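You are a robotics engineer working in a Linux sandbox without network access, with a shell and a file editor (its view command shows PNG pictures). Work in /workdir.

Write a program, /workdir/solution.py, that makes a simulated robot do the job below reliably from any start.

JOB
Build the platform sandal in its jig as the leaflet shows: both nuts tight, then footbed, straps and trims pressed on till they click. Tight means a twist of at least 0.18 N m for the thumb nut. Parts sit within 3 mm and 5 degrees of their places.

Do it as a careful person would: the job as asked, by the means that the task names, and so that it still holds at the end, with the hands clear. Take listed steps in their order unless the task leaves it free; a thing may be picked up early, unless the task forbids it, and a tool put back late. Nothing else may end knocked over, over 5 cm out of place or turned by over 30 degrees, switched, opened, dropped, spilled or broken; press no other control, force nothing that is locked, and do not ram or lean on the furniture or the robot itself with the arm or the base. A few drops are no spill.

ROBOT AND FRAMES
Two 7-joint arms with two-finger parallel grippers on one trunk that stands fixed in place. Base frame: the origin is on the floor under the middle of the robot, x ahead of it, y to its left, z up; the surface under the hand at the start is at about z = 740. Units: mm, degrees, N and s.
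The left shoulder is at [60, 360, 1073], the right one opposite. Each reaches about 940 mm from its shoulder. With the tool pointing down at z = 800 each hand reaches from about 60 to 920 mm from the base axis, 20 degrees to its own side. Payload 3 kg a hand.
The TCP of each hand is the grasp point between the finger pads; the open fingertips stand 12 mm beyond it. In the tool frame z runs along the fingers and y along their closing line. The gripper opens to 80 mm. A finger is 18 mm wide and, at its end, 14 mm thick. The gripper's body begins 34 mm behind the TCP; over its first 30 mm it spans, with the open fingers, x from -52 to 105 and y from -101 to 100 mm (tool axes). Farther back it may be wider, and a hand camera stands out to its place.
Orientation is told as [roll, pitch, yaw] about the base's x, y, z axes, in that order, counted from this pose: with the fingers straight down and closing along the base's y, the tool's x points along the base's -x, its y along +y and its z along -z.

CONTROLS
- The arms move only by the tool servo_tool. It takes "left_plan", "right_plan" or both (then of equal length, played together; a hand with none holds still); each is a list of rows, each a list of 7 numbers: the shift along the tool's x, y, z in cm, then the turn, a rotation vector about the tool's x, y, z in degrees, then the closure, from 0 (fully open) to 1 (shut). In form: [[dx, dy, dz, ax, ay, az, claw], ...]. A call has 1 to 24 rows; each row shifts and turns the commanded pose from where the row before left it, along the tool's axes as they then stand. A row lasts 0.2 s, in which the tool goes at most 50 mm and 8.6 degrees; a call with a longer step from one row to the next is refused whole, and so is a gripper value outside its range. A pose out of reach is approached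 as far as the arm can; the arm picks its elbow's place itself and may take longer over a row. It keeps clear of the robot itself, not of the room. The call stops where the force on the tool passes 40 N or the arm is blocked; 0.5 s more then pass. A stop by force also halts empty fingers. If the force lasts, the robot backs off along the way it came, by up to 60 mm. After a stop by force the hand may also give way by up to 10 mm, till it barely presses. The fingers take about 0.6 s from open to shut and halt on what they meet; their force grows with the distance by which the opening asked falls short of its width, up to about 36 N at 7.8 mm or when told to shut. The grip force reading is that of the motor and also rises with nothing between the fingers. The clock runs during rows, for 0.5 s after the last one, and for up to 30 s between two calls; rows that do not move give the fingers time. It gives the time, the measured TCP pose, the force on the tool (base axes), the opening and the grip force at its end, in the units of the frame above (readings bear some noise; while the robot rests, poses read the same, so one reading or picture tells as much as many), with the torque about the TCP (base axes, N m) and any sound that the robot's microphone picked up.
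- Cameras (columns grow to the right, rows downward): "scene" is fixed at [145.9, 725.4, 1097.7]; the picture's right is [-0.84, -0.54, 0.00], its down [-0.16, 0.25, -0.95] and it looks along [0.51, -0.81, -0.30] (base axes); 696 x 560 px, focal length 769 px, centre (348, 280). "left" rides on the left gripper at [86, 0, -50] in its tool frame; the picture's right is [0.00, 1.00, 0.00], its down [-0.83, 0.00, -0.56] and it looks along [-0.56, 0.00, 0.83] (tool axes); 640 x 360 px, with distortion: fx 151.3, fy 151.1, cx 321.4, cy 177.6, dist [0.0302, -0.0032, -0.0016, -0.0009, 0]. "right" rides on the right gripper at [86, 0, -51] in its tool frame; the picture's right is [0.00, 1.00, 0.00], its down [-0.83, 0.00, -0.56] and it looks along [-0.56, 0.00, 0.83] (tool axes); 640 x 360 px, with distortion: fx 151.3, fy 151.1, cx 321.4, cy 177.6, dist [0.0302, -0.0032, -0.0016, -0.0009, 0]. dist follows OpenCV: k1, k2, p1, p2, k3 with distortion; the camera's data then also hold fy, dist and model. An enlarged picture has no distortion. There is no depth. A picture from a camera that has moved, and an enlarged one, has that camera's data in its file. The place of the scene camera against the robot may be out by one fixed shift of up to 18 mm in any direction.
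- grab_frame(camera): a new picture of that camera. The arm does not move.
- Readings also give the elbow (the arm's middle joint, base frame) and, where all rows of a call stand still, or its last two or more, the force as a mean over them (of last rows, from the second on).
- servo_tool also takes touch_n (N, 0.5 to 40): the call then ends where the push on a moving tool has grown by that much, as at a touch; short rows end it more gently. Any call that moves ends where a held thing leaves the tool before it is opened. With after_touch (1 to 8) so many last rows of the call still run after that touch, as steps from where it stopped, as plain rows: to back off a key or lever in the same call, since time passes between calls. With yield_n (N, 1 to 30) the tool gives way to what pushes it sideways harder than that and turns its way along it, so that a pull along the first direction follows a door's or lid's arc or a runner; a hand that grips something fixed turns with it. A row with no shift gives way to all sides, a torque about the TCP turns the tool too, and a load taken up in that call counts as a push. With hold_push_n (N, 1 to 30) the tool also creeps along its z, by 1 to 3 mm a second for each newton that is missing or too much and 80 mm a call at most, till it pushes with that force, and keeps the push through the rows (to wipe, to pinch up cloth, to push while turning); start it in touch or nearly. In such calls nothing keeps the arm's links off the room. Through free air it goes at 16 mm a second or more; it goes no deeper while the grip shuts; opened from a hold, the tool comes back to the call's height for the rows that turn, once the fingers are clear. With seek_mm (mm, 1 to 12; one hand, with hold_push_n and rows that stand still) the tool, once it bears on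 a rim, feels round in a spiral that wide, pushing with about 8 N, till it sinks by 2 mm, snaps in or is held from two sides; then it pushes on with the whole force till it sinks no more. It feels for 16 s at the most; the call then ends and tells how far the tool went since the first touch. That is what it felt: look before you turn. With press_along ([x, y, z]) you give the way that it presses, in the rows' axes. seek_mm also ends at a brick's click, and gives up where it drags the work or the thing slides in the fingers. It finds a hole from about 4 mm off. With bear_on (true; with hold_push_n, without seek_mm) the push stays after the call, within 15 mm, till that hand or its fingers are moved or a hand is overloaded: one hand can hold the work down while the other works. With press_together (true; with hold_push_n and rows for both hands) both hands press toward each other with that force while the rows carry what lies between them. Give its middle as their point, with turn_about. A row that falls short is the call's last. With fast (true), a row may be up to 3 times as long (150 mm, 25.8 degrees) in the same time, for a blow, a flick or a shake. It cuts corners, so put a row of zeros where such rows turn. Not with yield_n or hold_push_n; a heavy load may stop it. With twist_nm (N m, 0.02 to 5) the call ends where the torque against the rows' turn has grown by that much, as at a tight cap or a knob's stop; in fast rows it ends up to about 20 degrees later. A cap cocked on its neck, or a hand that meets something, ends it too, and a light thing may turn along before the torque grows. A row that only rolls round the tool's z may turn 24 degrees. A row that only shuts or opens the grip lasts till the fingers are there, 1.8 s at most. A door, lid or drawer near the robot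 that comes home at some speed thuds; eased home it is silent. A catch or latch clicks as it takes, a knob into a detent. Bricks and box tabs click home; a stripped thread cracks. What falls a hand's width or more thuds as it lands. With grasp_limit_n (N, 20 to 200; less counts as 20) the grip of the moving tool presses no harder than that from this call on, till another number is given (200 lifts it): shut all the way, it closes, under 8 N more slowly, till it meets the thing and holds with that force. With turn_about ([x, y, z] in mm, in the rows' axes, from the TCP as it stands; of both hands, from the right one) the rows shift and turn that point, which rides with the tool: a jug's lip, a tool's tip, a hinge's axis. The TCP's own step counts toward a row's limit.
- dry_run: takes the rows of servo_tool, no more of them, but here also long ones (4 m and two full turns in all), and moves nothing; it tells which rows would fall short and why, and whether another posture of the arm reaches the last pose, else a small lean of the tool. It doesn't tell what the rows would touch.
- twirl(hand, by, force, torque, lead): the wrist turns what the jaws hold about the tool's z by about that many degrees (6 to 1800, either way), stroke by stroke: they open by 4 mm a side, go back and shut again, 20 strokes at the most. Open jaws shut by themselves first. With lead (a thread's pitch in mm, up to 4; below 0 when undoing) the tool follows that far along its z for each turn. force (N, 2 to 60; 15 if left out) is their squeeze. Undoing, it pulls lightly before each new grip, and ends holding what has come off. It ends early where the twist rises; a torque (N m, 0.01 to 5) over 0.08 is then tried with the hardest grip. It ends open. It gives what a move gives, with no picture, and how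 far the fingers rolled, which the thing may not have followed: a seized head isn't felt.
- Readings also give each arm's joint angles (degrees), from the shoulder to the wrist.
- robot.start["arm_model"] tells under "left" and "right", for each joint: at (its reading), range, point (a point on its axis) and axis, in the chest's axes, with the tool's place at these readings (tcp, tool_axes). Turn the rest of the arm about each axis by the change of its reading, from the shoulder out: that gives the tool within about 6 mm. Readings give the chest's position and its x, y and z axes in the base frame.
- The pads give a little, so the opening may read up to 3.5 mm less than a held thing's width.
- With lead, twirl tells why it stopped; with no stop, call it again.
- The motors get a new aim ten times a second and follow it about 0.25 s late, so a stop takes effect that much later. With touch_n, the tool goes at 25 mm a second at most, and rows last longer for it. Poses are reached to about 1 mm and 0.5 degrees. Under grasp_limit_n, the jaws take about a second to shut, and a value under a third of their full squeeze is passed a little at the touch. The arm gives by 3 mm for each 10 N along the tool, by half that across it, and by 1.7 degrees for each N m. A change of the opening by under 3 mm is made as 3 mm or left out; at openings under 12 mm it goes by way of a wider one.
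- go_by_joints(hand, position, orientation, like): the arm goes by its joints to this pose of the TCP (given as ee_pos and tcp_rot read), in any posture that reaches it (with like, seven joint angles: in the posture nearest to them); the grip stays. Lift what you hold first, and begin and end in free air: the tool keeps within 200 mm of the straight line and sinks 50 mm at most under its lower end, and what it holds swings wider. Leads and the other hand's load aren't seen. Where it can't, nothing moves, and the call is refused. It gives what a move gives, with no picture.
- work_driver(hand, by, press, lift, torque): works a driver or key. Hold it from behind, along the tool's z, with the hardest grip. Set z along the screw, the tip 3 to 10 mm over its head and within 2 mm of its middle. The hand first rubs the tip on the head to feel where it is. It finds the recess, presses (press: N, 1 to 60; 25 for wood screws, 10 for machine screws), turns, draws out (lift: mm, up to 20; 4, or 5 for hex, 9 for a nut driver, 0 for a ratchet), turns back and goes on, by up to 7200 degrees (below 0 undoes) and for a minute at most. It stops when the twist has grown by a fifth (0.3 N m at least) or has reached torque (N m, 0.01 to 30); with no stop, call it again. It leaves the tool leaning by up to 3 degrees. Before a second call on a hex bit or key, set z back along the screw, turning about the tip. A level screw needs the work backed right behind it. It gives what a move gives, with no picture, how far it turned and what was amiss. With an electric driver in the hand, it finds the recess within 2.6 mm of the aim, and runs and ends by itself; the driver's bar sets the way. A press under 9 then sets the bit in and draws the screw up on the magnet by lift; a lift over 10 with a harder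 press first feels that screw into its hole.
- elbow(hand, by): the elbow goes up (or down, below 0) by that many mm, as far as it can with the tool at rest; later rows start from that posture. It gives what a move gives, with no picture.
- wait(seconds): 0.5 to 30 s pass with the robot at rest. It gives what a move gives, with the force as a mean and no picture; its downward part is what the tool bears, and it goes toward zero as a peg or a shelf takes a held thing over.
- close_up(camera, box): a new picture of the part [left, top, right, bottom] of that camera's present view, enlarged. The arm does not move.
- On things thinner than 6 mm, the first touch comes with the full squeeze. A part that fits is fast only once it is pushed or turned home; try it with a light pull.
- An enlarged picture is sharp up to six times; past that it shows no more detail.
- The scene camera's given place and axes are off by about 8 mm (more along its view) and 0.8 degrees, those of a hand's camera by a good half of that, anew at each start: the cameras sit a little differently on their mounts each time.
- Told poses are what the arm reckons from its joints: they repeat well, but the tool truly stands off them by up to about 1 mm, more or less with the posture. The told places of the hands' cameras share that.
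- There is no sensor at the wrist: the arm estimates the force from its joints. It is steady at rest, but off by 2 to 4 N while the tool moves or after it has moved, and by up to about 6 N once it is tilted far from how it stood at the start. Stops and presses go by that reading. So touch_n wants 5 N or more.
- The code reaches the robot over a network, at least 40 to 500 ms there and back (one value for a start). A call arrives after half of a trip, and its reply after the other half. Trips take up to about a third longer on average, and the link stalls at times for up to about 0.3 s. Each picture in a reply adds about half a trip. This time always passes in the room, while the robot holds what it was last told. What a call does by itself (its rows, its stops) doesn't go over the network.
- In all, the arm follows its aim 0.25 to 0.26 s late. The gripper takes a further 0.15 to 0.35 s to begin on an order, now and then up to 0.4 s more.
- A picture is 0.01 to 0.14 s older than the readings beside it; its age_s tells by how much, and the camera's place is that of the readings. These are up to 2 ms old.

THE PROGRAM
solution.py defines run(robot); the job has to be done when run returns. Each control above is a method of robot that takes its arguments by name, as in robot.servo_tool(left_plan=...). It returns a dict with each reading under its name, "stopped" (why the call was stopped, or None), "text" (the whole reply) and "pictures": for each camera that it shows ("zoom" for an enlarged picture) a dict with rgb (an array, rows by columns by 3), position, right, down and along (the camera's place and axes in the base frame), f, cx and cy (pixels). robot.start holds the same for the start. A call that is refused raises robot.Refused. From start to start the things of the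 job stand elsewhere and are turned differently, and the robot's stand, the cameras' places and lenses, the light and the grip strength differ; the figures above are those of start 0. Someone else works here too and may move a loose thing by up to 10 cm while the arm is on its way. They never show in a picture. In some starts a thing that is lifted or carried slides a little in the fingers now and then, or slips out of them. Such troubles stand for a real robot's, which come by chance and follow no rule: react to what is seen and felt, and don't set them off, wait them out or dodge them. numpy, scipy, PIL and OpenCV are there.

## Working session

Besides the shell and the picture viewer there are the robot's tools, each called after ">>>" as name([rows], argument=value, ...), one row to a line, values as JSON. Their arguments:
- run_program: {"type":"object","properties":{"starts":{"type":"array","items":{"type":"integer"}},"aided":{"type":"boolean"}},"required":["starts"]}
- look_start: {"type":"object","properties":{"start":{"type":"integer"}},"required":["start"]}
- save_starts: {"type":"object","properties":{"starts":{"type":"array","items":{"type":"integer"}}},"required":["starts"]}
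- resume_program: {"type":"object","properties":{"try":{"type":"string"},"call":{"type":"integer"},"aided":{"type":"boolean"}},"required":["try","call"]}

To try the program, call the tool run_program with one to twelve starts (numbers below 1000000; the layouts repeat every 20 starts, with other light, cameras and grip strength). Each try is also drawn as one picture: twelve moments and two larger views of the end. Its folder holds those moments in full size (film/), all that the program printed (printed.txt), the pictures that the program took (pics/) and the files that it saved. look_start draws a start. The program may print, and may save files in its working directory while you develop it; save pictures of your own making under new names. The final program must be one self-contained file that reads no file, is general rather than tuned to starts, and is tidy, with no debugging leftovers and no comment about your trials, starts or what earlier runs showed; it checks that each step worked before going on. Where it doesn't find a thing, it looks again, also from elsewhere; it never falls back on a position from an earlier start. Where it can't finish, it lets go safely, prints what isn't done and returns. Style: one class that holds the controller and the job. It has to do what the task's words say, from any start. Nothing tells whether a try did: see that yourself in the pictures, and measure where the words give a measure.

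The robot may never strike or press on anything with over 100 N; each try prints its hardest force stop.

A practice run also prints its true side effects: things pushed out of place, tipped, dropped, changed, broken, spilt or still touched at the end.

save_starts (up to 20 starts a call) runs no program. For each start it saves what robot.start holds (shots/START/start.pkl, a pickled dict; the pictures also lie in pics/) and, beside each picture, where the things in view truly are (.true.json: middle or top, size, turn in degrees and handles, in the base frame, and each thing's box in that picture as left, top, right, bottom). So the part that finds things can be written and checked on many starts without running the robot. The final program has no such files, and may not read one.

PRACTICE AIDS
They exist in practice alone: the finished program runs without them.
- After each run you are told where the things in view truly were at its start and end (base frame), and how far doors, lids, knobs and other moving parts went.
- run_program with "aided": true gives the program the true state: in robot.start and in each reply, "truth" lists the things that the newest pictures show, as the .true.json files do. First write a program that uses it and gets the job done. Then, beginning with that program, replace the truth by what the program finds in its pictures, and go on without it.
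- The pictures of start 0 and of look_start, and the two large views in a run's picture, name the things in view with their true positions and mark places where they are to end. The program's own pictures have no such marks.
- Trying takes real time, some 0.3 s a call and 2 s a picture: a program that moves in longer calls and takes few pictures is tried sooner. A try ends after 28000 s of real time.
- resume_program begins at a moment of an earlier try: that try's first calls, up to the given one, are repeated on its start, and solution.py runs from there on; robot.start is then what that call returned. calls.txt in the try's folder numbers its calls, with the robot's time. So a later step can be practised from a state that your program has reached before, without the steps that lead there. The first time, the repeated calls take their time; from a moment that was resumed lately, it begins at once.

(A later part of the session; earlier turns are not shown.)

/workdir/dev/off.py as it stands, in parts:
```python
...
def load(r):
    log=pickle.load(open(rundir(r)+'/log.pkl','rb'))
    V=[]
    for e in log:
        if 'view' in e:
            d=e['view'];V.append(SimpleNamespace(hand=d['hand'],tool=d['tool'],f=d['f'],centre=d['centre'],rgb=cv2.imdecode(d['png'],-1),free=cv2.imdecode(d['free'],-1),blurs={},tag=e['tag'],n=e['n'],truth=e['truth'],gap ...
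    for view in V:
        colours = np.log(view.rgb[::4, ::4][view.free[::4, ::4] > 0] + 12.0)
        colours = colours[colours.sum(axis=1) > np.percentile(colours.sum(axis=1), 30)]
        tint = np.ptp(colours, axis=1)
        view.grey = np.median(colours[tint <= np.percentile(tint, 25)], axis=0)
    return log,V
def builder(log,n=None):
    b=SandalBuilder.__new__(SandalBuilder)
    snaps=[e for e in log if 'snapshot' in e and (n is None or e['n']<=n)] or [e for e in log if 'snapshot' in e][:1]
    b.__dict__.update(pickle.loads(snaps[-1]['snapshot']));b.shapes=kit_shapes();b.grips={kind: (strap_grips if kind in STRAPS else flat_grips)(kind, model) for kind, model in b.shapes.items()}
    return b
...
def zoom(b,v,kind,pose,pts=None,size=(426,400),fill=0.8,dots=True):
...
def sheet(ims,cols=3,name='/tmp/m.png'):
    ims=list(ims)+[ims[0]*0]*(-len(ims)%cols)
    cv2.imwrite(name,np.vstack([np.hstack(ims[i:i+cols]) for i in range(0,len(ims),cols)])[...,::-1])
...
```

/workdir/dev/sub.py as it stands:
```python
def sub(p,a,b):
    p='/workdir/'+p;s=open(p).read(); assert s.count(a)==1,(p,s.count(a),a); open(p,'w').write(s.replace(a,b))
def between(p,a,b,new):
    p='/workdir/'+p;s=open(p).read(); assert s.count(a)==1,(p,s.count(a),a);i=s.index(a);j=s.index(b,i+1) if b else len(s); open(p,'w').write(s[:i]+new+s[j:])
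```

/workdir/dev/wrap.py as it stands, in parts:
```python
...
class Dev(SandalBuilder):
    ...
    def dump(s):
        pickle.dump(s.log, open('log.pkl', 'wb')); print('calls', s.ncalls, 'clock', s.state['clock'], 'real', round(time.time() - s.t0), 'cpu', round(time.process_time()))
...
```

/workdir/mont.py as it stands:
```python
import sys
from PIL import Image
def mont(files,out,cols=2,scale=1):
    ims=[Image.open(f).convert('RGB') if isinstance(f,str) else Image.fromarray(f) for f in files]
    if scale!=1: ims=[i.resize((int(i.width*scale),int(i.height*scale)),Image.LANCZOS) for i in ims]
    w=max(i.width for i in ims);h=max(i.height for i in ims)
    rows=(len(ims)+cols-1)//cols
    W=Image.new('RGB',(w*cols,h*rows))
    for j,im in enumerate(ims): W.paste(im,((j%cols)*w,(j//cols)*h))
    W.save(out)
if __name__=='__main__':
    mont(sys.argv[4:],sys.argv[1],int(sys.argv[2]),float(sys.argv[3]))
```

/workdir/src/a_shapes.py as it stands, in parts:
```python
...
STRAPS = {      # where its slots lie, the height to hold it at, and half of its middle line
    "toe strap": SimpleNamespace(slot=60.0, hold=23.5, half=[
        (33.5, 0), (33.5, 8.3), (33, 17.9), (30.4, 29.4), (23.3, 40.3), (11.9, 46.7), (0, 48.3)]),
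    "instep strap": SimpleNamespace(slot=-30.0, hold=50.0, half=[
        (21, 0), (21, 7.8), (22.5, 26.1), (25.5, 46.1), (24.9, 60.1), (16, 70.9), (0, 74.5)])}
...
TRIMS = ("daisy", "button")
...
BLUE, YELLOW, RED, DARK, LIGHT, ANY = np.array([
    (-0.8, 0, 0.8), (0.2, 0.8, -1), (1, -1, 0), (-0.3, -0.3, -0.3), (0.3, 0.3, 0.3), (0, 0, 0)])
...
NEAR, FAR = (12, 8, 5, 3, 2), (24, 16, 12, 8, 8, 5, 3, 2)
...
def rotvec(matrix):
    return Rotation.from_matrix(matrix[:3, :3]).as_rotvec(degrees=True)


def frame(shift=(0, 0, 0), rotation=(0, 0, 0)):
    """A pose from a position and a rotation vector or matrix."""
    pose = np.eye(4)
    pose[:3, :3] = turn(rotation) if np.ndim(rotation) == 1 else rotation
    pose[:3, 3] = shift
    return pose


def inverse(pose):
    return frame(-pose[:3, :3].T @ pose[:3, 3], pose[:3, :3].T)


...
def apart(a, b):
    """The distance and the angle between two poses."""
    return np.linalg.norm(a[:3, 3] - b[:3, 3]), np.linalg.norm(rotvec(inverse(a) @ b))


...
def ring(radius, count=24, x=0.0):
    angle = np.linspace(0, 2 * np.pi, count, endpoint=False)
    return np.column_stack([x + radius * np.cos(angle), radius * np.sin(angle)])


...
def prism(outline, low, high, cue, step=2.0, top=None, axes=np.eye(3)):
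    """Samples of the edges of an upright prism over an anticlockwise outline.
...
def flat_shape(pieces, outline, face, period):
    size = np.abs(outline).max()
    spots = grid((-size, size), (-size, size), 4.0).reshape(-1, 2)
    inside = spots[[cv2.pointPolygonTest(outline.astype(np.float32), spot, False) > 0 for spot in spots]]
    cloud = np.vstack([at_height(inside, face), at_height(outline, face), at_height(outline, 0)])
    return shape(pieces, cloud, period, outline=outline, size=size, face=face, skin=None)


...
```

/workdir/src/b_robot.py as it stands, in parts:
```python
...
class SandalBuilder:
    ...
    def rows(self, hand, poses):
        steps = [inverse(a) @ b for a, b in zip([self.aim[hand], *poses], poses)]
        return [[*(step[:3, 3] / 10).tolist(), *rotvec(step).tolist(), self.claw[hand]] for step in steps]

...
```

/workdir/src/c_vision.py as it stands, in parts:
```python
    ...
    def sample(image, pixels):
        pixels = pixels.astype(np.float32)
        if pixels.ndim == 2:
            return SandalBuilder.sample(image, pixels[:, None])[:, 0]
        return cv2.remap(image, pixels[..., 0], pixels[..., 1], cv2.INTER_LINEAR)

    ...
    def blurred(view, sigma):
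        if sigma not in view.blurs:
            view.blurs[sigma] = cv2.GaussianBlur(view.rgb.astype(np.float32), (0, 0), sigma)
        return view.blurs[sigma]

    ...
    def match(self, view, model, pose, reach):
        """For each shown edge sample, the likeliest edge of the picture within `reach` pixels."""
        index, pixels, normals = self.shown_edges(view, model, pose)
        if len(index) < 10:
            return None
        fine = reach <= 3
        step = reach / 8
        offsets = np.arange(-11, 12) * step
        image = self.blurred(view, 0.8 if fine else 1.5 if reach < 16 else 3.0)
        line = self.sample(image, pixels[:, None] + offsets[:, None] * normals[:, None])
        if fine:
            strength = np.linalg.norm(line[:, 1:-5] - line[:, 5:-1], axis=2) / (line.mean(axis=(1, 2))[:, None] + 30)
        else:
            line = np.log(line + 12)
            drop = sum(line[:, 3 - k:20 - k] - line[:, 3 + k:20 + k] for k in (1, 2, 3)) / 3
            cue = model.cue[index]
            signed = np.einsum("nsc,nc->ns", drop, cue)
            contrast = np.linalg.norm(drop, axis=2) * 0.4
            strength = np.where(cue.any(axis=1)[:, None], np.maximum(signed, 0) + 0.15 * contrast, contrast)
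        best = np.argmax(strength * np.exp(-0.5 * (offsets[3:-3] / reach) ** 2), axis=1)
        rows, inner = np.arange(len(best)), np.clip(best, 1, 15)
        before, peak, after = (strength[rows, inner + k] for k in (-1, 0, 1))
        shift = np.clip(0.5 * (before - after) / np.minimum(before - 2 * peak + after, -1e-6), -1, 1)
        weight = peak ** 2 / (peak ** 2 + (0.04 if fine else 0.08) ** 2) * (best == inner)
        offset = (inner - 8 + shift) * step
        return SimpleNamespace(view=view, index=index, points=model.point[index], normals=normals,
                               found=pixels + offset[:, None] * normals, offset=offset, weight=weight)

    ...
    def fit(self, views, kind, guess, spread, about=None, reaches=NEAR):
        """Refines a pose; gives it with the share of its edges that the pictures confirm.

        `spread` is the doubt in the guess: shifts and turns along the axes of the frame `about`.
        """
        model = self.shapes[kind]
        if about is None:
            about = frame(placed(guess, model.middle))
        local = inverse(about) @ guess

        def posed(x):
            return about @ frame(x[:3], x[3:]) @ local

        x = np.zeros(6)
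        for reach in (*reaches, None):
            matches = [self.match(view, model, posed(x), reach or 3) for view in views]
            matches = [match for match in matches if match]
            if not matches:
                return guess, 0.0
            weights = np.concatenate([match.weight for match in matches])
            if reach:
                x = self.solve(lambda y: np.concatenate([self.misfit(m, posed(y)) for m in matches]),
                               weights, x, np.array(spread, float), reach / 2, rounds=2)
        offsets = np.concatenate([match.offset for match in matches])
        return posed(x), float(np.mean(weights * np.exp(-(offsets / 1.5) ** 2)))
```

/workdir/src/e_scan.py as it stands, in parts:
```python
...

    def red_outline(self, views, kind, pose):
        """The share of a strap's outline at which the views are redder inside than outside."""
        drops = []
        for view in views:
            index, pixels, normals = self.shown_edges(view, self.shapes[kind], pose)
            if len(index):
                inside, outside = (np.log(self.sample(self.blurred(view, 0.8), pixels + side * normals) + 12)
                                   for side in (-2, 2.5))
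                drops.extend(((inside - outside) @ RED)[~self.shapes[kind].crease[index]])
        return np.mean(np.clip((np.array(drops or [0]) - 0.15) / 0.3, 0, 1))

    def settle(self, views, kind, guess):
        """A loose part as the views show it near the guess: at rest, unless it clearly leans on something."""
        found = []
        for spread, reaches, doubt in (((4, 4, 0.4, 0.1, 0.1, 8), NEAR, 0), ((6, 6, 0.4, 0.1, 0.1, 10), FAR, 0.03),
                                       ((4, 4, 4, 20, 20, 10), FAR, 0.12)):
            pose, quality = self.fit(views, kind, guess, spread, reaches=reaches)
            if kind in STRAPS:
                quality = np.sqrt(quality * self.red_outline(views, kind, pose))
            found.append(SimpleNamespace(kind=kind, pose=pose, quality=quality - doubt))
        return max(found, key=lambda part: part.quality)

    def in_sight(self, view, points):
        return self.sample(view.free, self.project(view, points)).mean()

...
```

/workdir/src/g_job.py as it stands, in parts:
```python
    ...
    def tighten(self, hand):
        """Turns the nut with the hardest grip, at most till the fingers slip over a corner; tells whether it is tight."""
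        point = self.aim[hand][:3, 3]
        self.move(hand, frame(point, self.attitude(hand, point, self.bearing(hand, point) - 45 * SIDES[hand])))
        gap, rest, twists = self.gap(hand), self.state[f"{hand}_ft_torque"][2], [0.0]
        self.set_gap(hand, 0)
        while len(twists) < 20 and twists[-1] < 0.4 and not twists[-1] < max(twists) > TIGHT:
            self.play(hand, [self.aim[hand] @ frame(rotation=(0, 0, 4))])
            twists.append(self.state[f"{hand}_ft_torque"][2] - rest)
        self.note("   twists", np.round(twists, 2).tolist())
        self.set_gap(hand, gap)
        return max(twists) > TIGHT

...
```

```bash
cd /workdir/dev; cat > /tmp/a.py <<'E'
from off import *
log,V=load('023_start22')
b=builder(log,455)
for e in log:
    if e.get('control') in('servo_tool',) and 493<=e['n']<=508:
        h='right';r=e['reply']
        print(e['n'],{k:v for k,v in e['args'].items() if 'plan' not in k},len(e['args'].get('right_plan',[])),r.get('right_joint angles'),r.get('right_ee_pos'),r.get('right_tcp_rot'),r['right_ft_force'],(r['stopped'] or '')[:330])
vs=[v for v in V if v.n in(495,500,505)]
ims=[]
for v in vs:
    e=[e for e in log if e.get('fit')=='toe strap' and e['views']==[v.n]][0]
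    ims.append(zoom(b,v,'toe strap',e['pose'],fill=0.7))
sheet(ims)
E
time OMP_NUM_THREADS=1 python - < /tmp/a.py | cut -c1-550
```

```text
494 {} 2 [-32.3, 40.7, 44.1, 110.6, 25.3, 37.4, -106.8] [679.3, -190.4, 877.6] [-0.2, -42.2, 90.0] [-1.9, -0.4, 0.2] 
496 {} 3 [-34.5, 43.8, 45.8, 110.5, 27.2, 36.9, -110.4] [678.9, -191.0, 867.2] [-0.6, -45.7, 90.1] [-3.3, -1.3, 2.2] 
497 {'touch_n': 6} 5 [-34.3, 44.3, 45.6, 110.2, 27.0, 36.7, -110.6] [678.8, -190.9, 862.8] [-0.5, -45.7, 90.2] [-2.5, -0.6, 1.3] stopped in row 3 (right hand): the force on the tool changed by as much as was asked; the commanded pose now lies on the row's line, as far along as the tool got
498 {} 1 [-34.4, 43.6, 45.9, 110.3, 27.1, 37.1, -110.1] [679.1, -189.4, 869.3] [-0.5, -45.7, 90.2] [-3.2, -0.9, -1.2] 
499 {} 1 [-34.8, 42.7, 46.3, 110.5, 27.3, 37.7, -109.7] [679.0, -189.3, 877.4] [-0.5, -45.7, 90.2] [-3.1, -0.3, -1.0] 
501 {} 3 [-35.3, 44.2, 46.7, 110.6, 27.4, 36.8, -111.9] [678.2, -189.6, 868.7] [-2.0, -46.5, 91.9] [-3.6, -1.4, 5.6] 
502 {'touch_n': 6} 5 [-35.1, 44.1, 46.5, 110.5, 27.1, 37.1, -111.6] [678.5, -190.5, 868.9] [-1.8, -46.2, 91.9] [-2.2, -2.0, 1.0] stopped in row 2 (right hand): the force on the tool changed by as much as was asked; the commanded pose now lies on the row's line, as far along as the tool got
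503 {} 1 [-35.0, 44.0, 46.3, 110.2, 27.1, 37.6, -110.7] [678.5, -190.1, 869.4] [-0.5, -46.3, 90.6] [-1.1, -4.2, -0.7] 
504 {} 1 [-35.4, 43.3, 46.8, 110.3, 27.5, 38.3, -110.3] [678.8, -189.4, 877.1] [-0.3, -46.7, 90.3] [-1.7, -0.8, -0.5] 
506 {} 3 [-34.8, 43.8, 46.2, 109.9, 26.5, 38.1, -110.9] [679.5, -190.4, 871.2] [-1.3, -45.9, 92.0] [-2.6, -1.5, 11.9] 
507 {'touch_n': 6} 5 [-35.0, 43.8, 46.4, 110.2, 26.6, 37.7, -111.2] [679.0, -190.4, 871.0] [-1.6, -46.0, 92.2] [-2.8, -2.0, 1.5] stopped in row 2 (right hand): the force on the tool changed by as much as was asked; the commanded pose now lies on the row's line, as far along as the tool got
508 {} 1 [-35.2, 43.7, 46.6, 110.5, 26.7, 37.1, -111.7] [678.9, -190.2, 871.7] [-2.4, -45.9, 92.8] [-2.2, -1.2, 3.8] 
real	0m3.493s
user	0m3.112s
sys	0m0.290s
```

View /tmp/m.png

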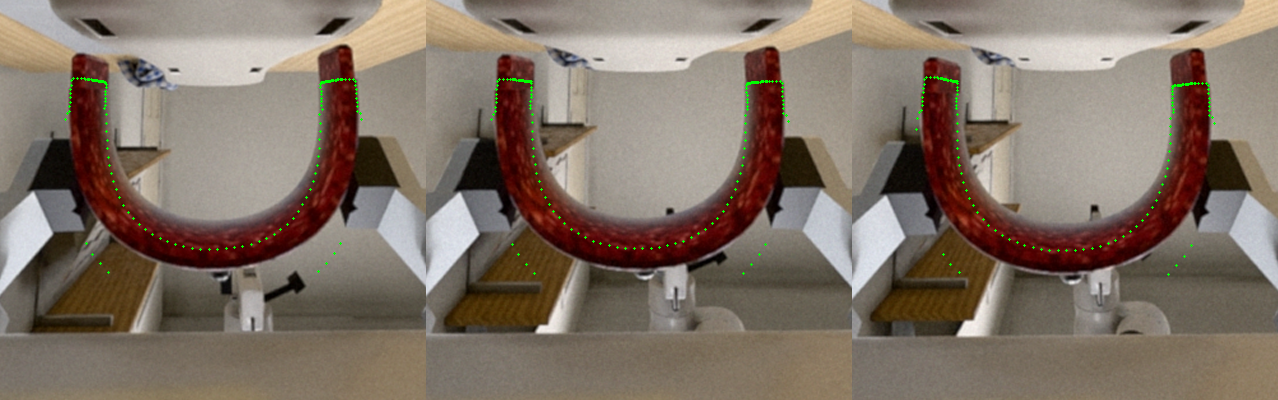

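```bash
cd /workdir/dev; cat > /tmp/e.py <<'E'
from sub import *
between('src/e_scan.py','    def red_outline(self','    def in_sight','''    def settle(self, views, kind, guess):
        """A loose part as the views show it near the guess: at rest, unless it clearly leans on something."""
        found = []
        for spread, reaches, doubt in (((4, 4, 0.4, 0.1, 0.1, 8), NEAR, 0), ((6, 6, 0.4, 0.1, 0.1, 10), FAR, 0.03),
                                       ((4, 4, 4, 20, 20, 10), FAR, 0.12)):
            pose, quality = self.fit(views, kind, guess, spread, reaches=reaches)
            found.append(SimpleNamespace(kind=kind, pose=pose, quality=quality - doubt))
        return max(found, key=lambda part: part.quality)

''')
sub('src/c_vision.py','''        return posed(x), float(np.mean(weights * np.exp(-(offsets / 1.5) ** 2)))
''','''        quality = np.mean(weights * np.exp(-(offsets / 1.5) ** 2))
        if kind in STRAPS:      # glitter has edges everywhere, so the outline must also part red from the rest
            drops = np.concatenate([self.red_drop(match)[~model.crease[match.index]] for match in matches] + [[0]])
            quality = np.sqrt(quality * np.mean(np.clip((drops - 0.15) / 0.3, 0, 1)))
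        return posed(x), float(quality)

    def red_drop(self, match):
        """By how much the picture is redder just inside each of the model's edges than just outside."""
        inside, outside = (np.log(12 + self.sample(self.blurred(match.view, 0.8), match.pixels + side * match.normals))
                           for side in (-2, 2.5))
        return (inside - outside) @ RED
''')
sub('src/c_vision.py','points=model.point[index], normals=normals,','points=model.point[index], pixels=pixels, normals=normals,')
E
python - < /tmp/e.py
cat > /tmp/a.py <<'E'
from off import *
import multiprocessing as mp,os
cv2.setNumThreads(1)
def job(d):
    log,V=load(d);b=builder(log,100000);vs={v.n:v for v in V};rows=[];seen=set();cnt={}
    for e in log:
        if 'fit' in e and len(e['views'])==1 and e['views'][0] not in seen:
            view=vs[e['views'][0]];kind=e['fit']
            if not view.tag.endswith('check_load'): continue
            seen.add(view.n);cnt[kind]=cnt.get(kind,0)+1
            if cnt[kind]>6: continue
            b.lens[view.hand]=view.lens;lp=inverse(view.tool)@e['guess']
            def tried(x=0,z=0,pitch=0,reaches=NEAR):
                return b.fit([view],kind,view.tool@frame((x,0,z),(0,pitch,0))@lp,(3,1,3,2,6,2) if reaches is NEAR else (6,1,6,2,12,2),about=view.tool,reaches=reaches)
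            p0,q0=tried();p1,q1=tried(reaches=FAR)
            p2,q2=max(itertools.starmap(tried,itertools.product((-6,0,6),(0,6),(-12,0,12))),key=lambda o:o[1]) if q0<0.8 else (p0,q0)
            rows.append((d[-2:],view.n,kind,e['q'],q0,q1,q2,apart(p0,p1)[0],apart(p0,p2)[0],apart(p1,p2)[0]))
    return rows
R=sum(mp.Pool(2).map(job,sorted(glob.glob('/workdir/runs/023*'))+glob.glob('/workdir/runs/021_start[23][05]')),[])
pickle.dump(R,open('/tmp/R.pkl','wb'))
np.set_printoptions(precision=2)
for kind in sorted({r[2] for r in R}):
    A=np.array([r[3:] for r in R if r[2]==kind]);print(kind,len(A),'q',np.percentile(A[:,1],[0,5,25,50,100]),'best',np.percentile(A[:,1:4].max(1),[0,5,25,50,100]))
for r in R:
    if max(r[5:7])>r[4]+0.04: print(r[:3],np.array(r[3:]))
E
time OMP_NUM_THREADS=1 python - < /tmp/a.py | cut -c1-450
```

```text
blue layer 96 q [0.38 0.82 0.84 0.86 0.96] best [0.8  0.83 0.84 0.87 0.96]
button 29 q [0.66 0.68 0.74 0.8  0.96] best [0.74 0.77 0.81 0.86 0.96]
daisy 46 q [0.26 0.6  0.63 0.66 0.74] best [0.33 0.6  0.64 0.66 0.74]
footbed 33 q [0.76 0.78 0.81 0.85 0.94] best [0.77 0.79 0.81 0.85 0.94]
instep strap 46 q [0.47 0.48 0.53 0.59 0.87] best [0.47 0.5  0.56 0.61 0.87]
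nut 80 q [0.83 0.88 0.91 0.94 0.99] best [0.83 0.89 0.91 0.94 0.99]
toe strap 43 q [0.34 0.45 0.57 0.69 0.83] best [0.52 0.53 0.6  0.69 0.83]
yellow layer 72 q [0.6  0.87 0.89 0.91 0.96] best [0.78 0.87 0.89 0.91 0.96]
('20', 220, 'instep strap') [0.49 0.51 0.53 0.58 0.24 4.85 5.04]
('20', 556, 'toe strap') [0.42 0.47 0.46 0.54 0.51 2.71 2.38]
('20', 750, 'button') [0.69 0.69 0.69 0.76 0.07 6.73 6.67]
('22', 100, 'blue layer') [0.38 0.38 0.91 0.91 6.3  6.36 0.22]
('22', 476, 'toe strap') [0.51 0.44 0.54 0.57 4.25 5.36 1.42]
('22', 495, 'toe strap') [0.56 0.45 0.51 0.54 1.7  7.48 8.64]
('22', 500, 'toe strap') [0.55 0.43 0.46 0.53 4.73 8.25 3.86]
('22', 505, 'toe strap') [0.56 0.46 0.5  0.53 4.16 7.74 3.89]
('22', 510, 'toe strap') [0.58 0.48 0.51 0.52 4.26 7.62 3.61]
('22', 861, 'instep strap') [0.54 0.48 0.48 0.57 3.14 2.21 3.96]
('22', 982, 'button') [0.67 0.67 0.84 0.67 0.75 0.   0.75]
('27', 581, 'button') [0.85 0.85 0.91 0.85 0.34 0.   0.34]
('32', 569, 'button') [0.76 0.76 0.82 0.87 0.38 2.6  2.22]
('33', 230, 'button') [0.74 0.74 0.75 0.8  0.18 2.92 3.09]
('34', 203, 'button') [0.7  0.7  0.7  0.86 0.33 2.78 3.1 ]
('36', 534, 'button') [0.69 0.69 0.82 0.78 0.23 2.92 2.94]
('37', 301, 'button') [0.78 0.78 0.86 0.83 1.03 2.9  1.88]
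('38', 525, 'button') [0.77 0.77 0.86 0.83 0.34 2.89 2.61]
('39', 544, 'button') [0.66 0.66 0.64 0.81 0.13 2.68 2.55]
('39', 548, 'button') [0.81 0.81 0.86 0.81 0.26 0.   0.26]
('35', 409, 'toe strap') [0.5  0.48 0.48 0.54 0.36 1.92 1.62]
('25', 422, 'button') [0.78 0.78 0.85 0.83 0.31 3.12 3.37]
('20', 114, 'yellow layer') [0.6  0.6  0.93 0.93 3.19 3.35 0.17]
('20', 158, 'instep strap') [0.5  0.49 0.65 0.49 1.23 0.   1.23]
('20', 369, 'instep strap') [0.68 0.56 0.65 0.57 1.1  0.45 1.3 ]
('20', 461, 'daisy') [0.3  0.26 0.29 0.33 0.68 6.3  5.73]
('30', 601, 'toe strap') [0.37 0.34 0.4  0.73 1.79 3.88 2.41]
('30', 637, 'instep strap') [0.61 0.48 0.43 0.53 4.82 1.15 5.58]
('30', 641, 'instep strap') [0.62 0.55 0.47 0.65 3.77 2.29 4.  ]
('30', 688, 'button') [0.72 0.72 0.81 0.79 0.12 3.02 2.94]
real	0m50.570s
user	1m28.149s
sys	0m4.232s
```

```bash
cd /workdir/dev; cat > /tmp/a.py <<'E'
from off import *
ims=[]
for d,n in (('023_start34',203),('023_start39',544),('023_start22',495),('021_start30',637)):
    log,V=load(d);b=builder(log,100000);view=[v for v in V if v.n==n][0]
    e=[e for e in log if 'fit' in e and e['views']==[n]][0];kind=e['fit']
    b.lens[view.hand]=view.lens;lp=inverse(view.tool)@e['guess']
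    def tried(x=0,z=0,pitch=0,reaches=NEAR):
        return b.fit([view],kind,view.tool@frame((x,0,z),(0,pitch,0))@lp,(3,1,3,2,6,2) if reaches is NEAR else (6,1,6,2,12,2),about=view.tool,reaches=reaches)
    c=[tried(),tried(reaches=FAR),max(itertools.starmap(tried,itertools.product((-6,0,6),(0,6),(-12,0,12))),key=lambda o:o[1])]
    for p,q in c:
        ims.append(zoom(b,view,kind,p,size=(420,320),fill=0.75));dd=inverse(view.tool)@p@inverse(lp);print(d,n,round(q,2),dd[:3,3],rotvec(dd))
sheet(ims)
E
python - < /tmp/a.py | cut -c1-450
```

```text
023_start34 203 0.7 [-0.   0.1 -0.8] [ 0.1 -1.1 -0. ]
023_start34 203 0.7 [ 0.2  0.1 -1. ] [ 0.1 -1.  -0. ]
023_start34 203 0.86 [-0.4  0.   0.3] [ -0.  -10.4  -0. ]
023_start39 544 0.66 [ 0.1 -0.3 -0.6] [ 0.  -1.6  0. ]
023_start39 544 0.64 [ 0.1 -0.3 -0.5] [ 0. -2.  0.]
023_start39 544 0.81 [-0.4 -0.3  0.4] [  0.2 -10.2   0. ]
023_start22 495 0.45 [ 0.2  0.  -0.4] [0.1 3.3 0.4]
023_start22 495 0.51 [-1.9  0.2  0.1] [ 1.2  4.8 -1. ]
023_start22 495 0.54 [4.1 0.3 6.3] [ 0.5  7.3 -1. ]
021_start30 637 0.48 [ 1.  -0.1 -1.3] [-0.5 -1.5 -0.4]
021_start30 637 0.43 [-1.4  0.1 -4.3] [ 0.3  1.6 -0.2]
021_start30 637 0.53 [ 2.4 -0.2 -0.9] [-0.5 -2.1 -0.3]
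```

View /tmp/m.png

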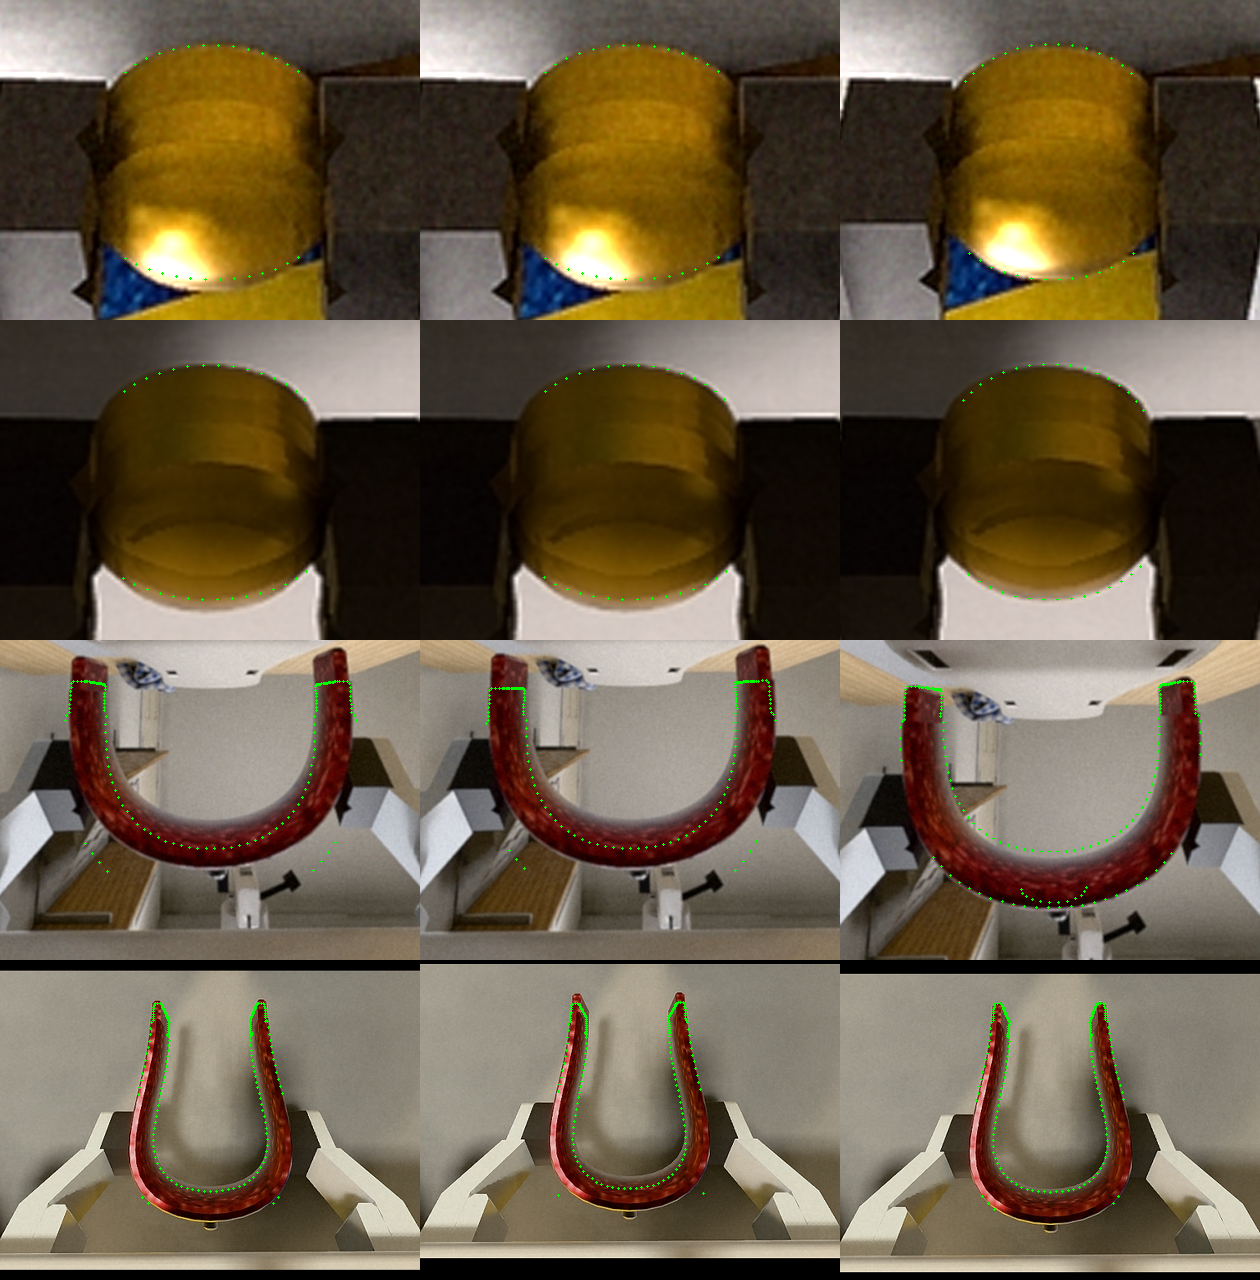

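```bash
cd /workdir/dev; cat > /tmp/e.py <<'E'
from sub import *
sub('src/c_vision.py','''        inside, outside = (np.log(12 + self.sample(self.blurred(match.view, 0.8), match.pixels + side * match.normals))
                           for side in (-2, 2.5))
        return (inside - outside) @ RED
''','''        line = match.pixels[:, None] + np.array([[-7], [-2], [2.5]]) * match.normals[:, None]
        red = np.log(self.sample(self.blurred(match.view, 0.8), line) + 12) @ RED
        return red[:, :2].max(axis=1) - red[:, 2]
''')
E
python - < /tmp/e.py
cat > /tmp/b.py <<'E'
from off import *
data=[];dz=[]
for d in sorted(glob.glob('/workdir/runs/023*')):
    log,V=load(d);b=builder(log,100000);vs={v.n:v for v in V};seen=set()
    for e in log:
        if e.get('fit') in TRIMS+('nut',) and len(e['views'])==1 and e['views'][0] not in seen:
            view=vs[e['views'][0]]
            if view.tag.endswith('check_load'):
                seen.add(view.n);data.append((e['fit'],view,e['guess']))
np.set_printoptions(precision=2)
for top in (10.5,11.5,12,12.5,13):
    b.shapes['button']=flat_shape([prism(ring(11),0.5,top,YELLOW,1.4)],ring(11),10.5,15);A=[]
    for k,view,g in data:
        if k!='button': continue
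        b.lens[view.hand]=view.lens
        p,q=b.fit([view],k,g,(3,1,3,2,6,2),about=view.tool);l=inverse(view.tool)@p
        A.append([q,*l[:3,3],np.degrees(np.arcsin(l[0,2]))])
    print(top,np.median(A,0),np.std(A,0))
for kind in('daisy','nut'):
    A=[]
    for k,view,g in data:
        if k!=kind: continue
        b.lens[view.hand]=view.lens
        p,q=b.fit([view],k,g,(3,1,3,2,6,2),about=view.tool);l=inverse(view.tool)@p
        A.append([q,*l[:3,3],np.degrees(np.arcsin(l[0,2]))])
    print(kind,np.median(A,0),np.std(A,0))
E
python - < /tmp/b.py; cat > /tmp/a.py <<'E'
from off import *
import multiprocessing as mp,os
cv2.setNumThreads(1)
def job(d):
    log,V=load(d);b=builder(log,100000);vs={v.n:v for v in V};rows=[];seen=set();cnt={}
    for e in log:
        if e.get('fit') in STRAPS and len(e['views'])==1 and e['views'][0] not in seen:
            view=vs[e['views'][0]];kind=e['fit']
            if not view.tag.endswith('check_load'): continue
            seen.add(view.n);cnt[kind]=cnt.get(kind,0)+1
            if cnt[kind]>6: continue
            b.lens[view.hand]=view.lens;lp=inverse(view.tool)@e['guess']
            def tried(x=0,z=0,pitch=0,reaches=NEAR):
                return b.fit([view],kind,view.tool@frame((x,0,z),(0,pitch,0))@lp,(3,1,3,2,6,2) if reaches is NEAR else (6,1,6,2,12,2),about=view.tool,reaches=reaches)
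            p0,q0=tried();p1,q1=tried(reaches=FAR)
            p2,q2=max(itertools.starmap(tried,itertools.product((-6,0,6),(0,6),(-12,0,12))),key=lambda o:o[1]) if q0<0.8 else (p0,q0)
            D=inverse(view.tool)@p2@inverse(lp)
            rows.append((d[-2:],view.n,kind,e['q'],q0,q1,q2,apart(p0,p1)[0],apart(p0,p2)[0],apart(p1,p2)[0],D[0,3],D[2,3],rotvec(D)[1]))
    return rows
R=sum(mp.Pool(2).map(job,sorted(glob.glob('/workdir/runs/023*'))+glob.glob('/workdir/runs/021_start[23][057]')),[])
np.set_printoptions(precision=2)
for kind in sorted({r[2] for r in R}):
    A=np.array([r[3:] for r in R if r[2]==kind]);print(kind,len(A),'q',np.percentile(A[:,1],[0,5,25,50,100]),'best',np.percentile(A[:,1:4].max(1),[0,5,25,50,100]))
for r in R:
    if max(r[5:7])>r[4]+0.04: print(r[:3],np.array(r[3:]))
E
time OMP_NUM_THREADS=1 python - < /tmp/a.py | cut -c1-450
```

```text
10.5 [ 0.79 -0.23  0.19 12.93  2.04] [0.08 1.03 0.25 0.62 3.85]
11.5 [ 0.84 -0.47  0.18 13.57  0.71] [0.06 1.21 0.26 0.72 3.89]
12 [ 0.78 -0.37  0.19 13.74 -0.23] [0.16 1.07 0.22 0.62 4.34]
12.5 [ 0.62 -0.25  0.17 13.83  0.09] [0.12 1.04 0.21 0.62 4.58]
13 [ 0.53 -0.18  0.17 13.31  0.4 ] [0.09 1.04 0.24 0.6  4.26]
daisy [ 0.66  0.05  0.19 16.1  -0.39] [0.07 0.41 0.38 0.39 1.19]
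nut [ 0.94  0.38  0.21 12.98  0.12] [0.03 1.49 0.34 0.73 4.94]
instep strap 46 q [0.6  0.67 0.74 0.76 0.88] best [0.62 0.7  0.75 0.78 0.88]
toe strap 43 q [0.42 0.57 0.72 0.8  0.9 ] best [0.62 0.66 0.74 0.81 0.9 ]
('22', 476, 'toe strap') [  0.51   0.54   0.62   0.62   4.25   5.36   1.42  -5.31   0.04 -11.57]
('22', 495, 'toe strap') [ 0.56  0.6   0.64  0.74  1.7   7.95  8.72  5.56  5.22 -2.  ]
('22', 500, 'toe strap') [ 0.55  0.56  0.57  0.7   4.73  8.03  3.33  5.24  5.84 -2.45]
('22', 505, 'toe strap') [ 0.56  0.61  0.62  0.69  4.16  7.63  3.63  5.73  5.83 -2.3 ]
('22', 861, 'instep strap') [ 0.54  0.66  0.67  0.77  3.14  2.21  3.96 -0.14  0.99  3.6 ]
('32', 366, 'toe strap') [ 0.64  0.77  0.74  0.83  0.33  1.58  1.5   2.09 -1.17 -0.85]
('32', 415, 'instep strap') [ 0.63  0.73  0.72  0.78  0.49  2.77  2.59 -0.29  1.24  3.92]
('20', 158, 'instep strap') [ 0.5   0.63  0.72  0.63  1.23  0.    1.23  0.53  0.07 -0.68]
('30', 601, 'toe strap') [ 0.37  0.42  0.49  0.8   1.79  3.88  2.41  1.36  5.86 -6.09]
('30', 637, 'instep strap') [ 0.61  0.71  0.66  0.79  4.82  1.15  5.58  2.38 -0.9  -2.06]
('30', 641, 'instep strap') [ 0.62  0.74  0.68  0.79  3.77  2.29  4.   -0.19  1.08  3.09]
real	0m31.116s
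user	0m57.681s
sys	0m1.758s
```

```bash
cd /workdir/dev; cat > /tmp/a.py <<'E'
from off import *
for d in sorted(glob.glob('/workdir/runs/023*')):
    log=pickle.load(open(d+'/log.pkl','rb'));C=[e for e in log if e.get('control')=='servo_tool']
    for p,e,nx in zip(C,C[1:],C[2:]):
        if e['args'].get('touch_n')==20 and e['reply']['stopped']:
            h='left' if 'left_plan' in e['args'] else 'right';r=e['reply'];N=len(e['args'][h+'_plan'])
            row=int(r['stopped'].split()[3])
            if row<N-2: print(d[-2:],e['n'],f'row {row}/{N}','before',p['reply'][h+'_ft_force'],p['reply'][h+'_ft_torque'],bool(p['reply']['stopped']),'moved',np.subtract(r[h+'_ee_pos'],p['reply'][h+'_ee_pos']),r[h+'_ft_force'],r[h+'_ft_torque'],r['stopped'][28:60],'| next',nx['reply'][h+'_ft_force'],(nx['reply']['stopped'] or '')[28:70])
E
python - < /tmp/a.py | cut -c1-450; sed -n 96,111p ../runs/023_start22/notes.txt | cut -c1-260
```

```text
20 199 row 5/10 before [-1.2, -0.6, 0.6] [0.36, -0.09, 0.1] False moved [-0.1 -0.4 -2.4] [0.0, -0.5, -0.4] [0.33, -0.02, 0.23] : the force on the tool changed  | next [1.4, -1.0, -3.0] 
22 216 row 5/10 before [2.6, -2.9, -0.9] [0.03, 0.34, 0.08] False moved [ 0.5  0.  -1.7] [2.7, -3.0, 0.6] [0.28, 0.26, 0.35] : the force on the tool changed  | next [1.5, -0.5, -2.2] 
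22 222 row 4/10 before [2.9, 1.0, -1.0] [-0.04, 0.48, 0.27] True moved [-0.7 -0.4 -1.3] [1.3, 0.2, 0.9] [0.0, 0.22, 0.38] : the force on the tool changed  | next [1.7, -2.3, 0.1] 
29 340 row 5/10 before [-0.4, -0.5, 0.4] [0.08, 0.04, -0.09] False moved [ 0.  -0.1 -3.7] [0.1, -1.1, 1.0] [0.27, 0.16, 0.0] : the force on the tool changed  | next [0.3, -0.1, -0.3] 
37 216 row 5/10 before [0.1, 0.0, 0.0] [-0.11, -0.07, 0.13] False moved [ 0.2  0.5 -2.4] [-0.3, 0.7, -0.3] [-0.01, 0.0, 0.14] : the force on the tool changed  | next [-1.0, 0.5, -0.2] 
38 209 row 4/10 before [0.8, -1.3, 0.2] [0.11, 0.14, 0.11] False moved [ 0.1  0.1 -1.5] [1.6, -0.9, -0.9] [0.07, 0.24, 0.08] ): the force on the tool changed | next [1.6, -0.6, -1.5] 
285 t367   feel 10 False [ 0.1 -0.1  0.6] [2.3, -2.2, -0.9] None
285 t367 take blue layer left w 57 [717. 271. 763.  -0.  -0.   0.] cost 4.5
288 t370   load q0.82 [-0.1  0.3 -0.1] [-0.2 -0.1  0.1] gap 56.1
290 t374   load q0.51 [2.  0.3 1. ] [-0.3  1.1 -0.2] gap 55.7
292 t378   feel 6 False [ 0.   0.8 -0.7] [1.6, -2.0, 0.3] None
292 t378    hop 0 [0. 0. 0.] [ 0.6 -0.1 -9.4] 9.3 False
293 t379    ! servo_tool  stopped in row 4 (left hand): the force on the tool passed its limit at 40 N (the readings are from after the stop); the commanded pose is now the mea
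293 t379   feel 20 True [0.1 1.  9.5] [2.5, -1.0, 3.1] None
296 t381   load q0.80 [ 2.2 -0.1 -1.2] [ 0.5 -0.2  0.1] gap 55.7
298 t384   feel 6 False [-0.4 -0.5  1.6] [0.9, -3.0, 0.5] None
298 t384    hop 1 [ 0.4 -0.5 -0. ] [ -0.3  -0.9 -11.5] 11.6 False
299 t386    ! servo_tool  stopped in row 4 (left hand): the force on the tool passed its limit at 40 N (the readings are from after the stop); the commanded pose is now the mea
299 t386   feel 20 True [ 0.2 -1.5 11.2] [1.0, -2.1, 2.0] None
300 t386    ! servo_tool  stopped in row 1 (left hand): the force on the tool passed its limit at 40 N (the readings are from after the stop); the commanded pose is now the mea
300 t386 TROUBLE ['carry_out', 'carry_out', 'lower', 'move'] Trouble('the left arm did not get through (stopped in row 1 (left hand): the force on the tool passed its limit at 40 N (the readings are from after the stop); the commanded pose is now the measured 
300 t386 STEP 4 blue layer AGAIN
```

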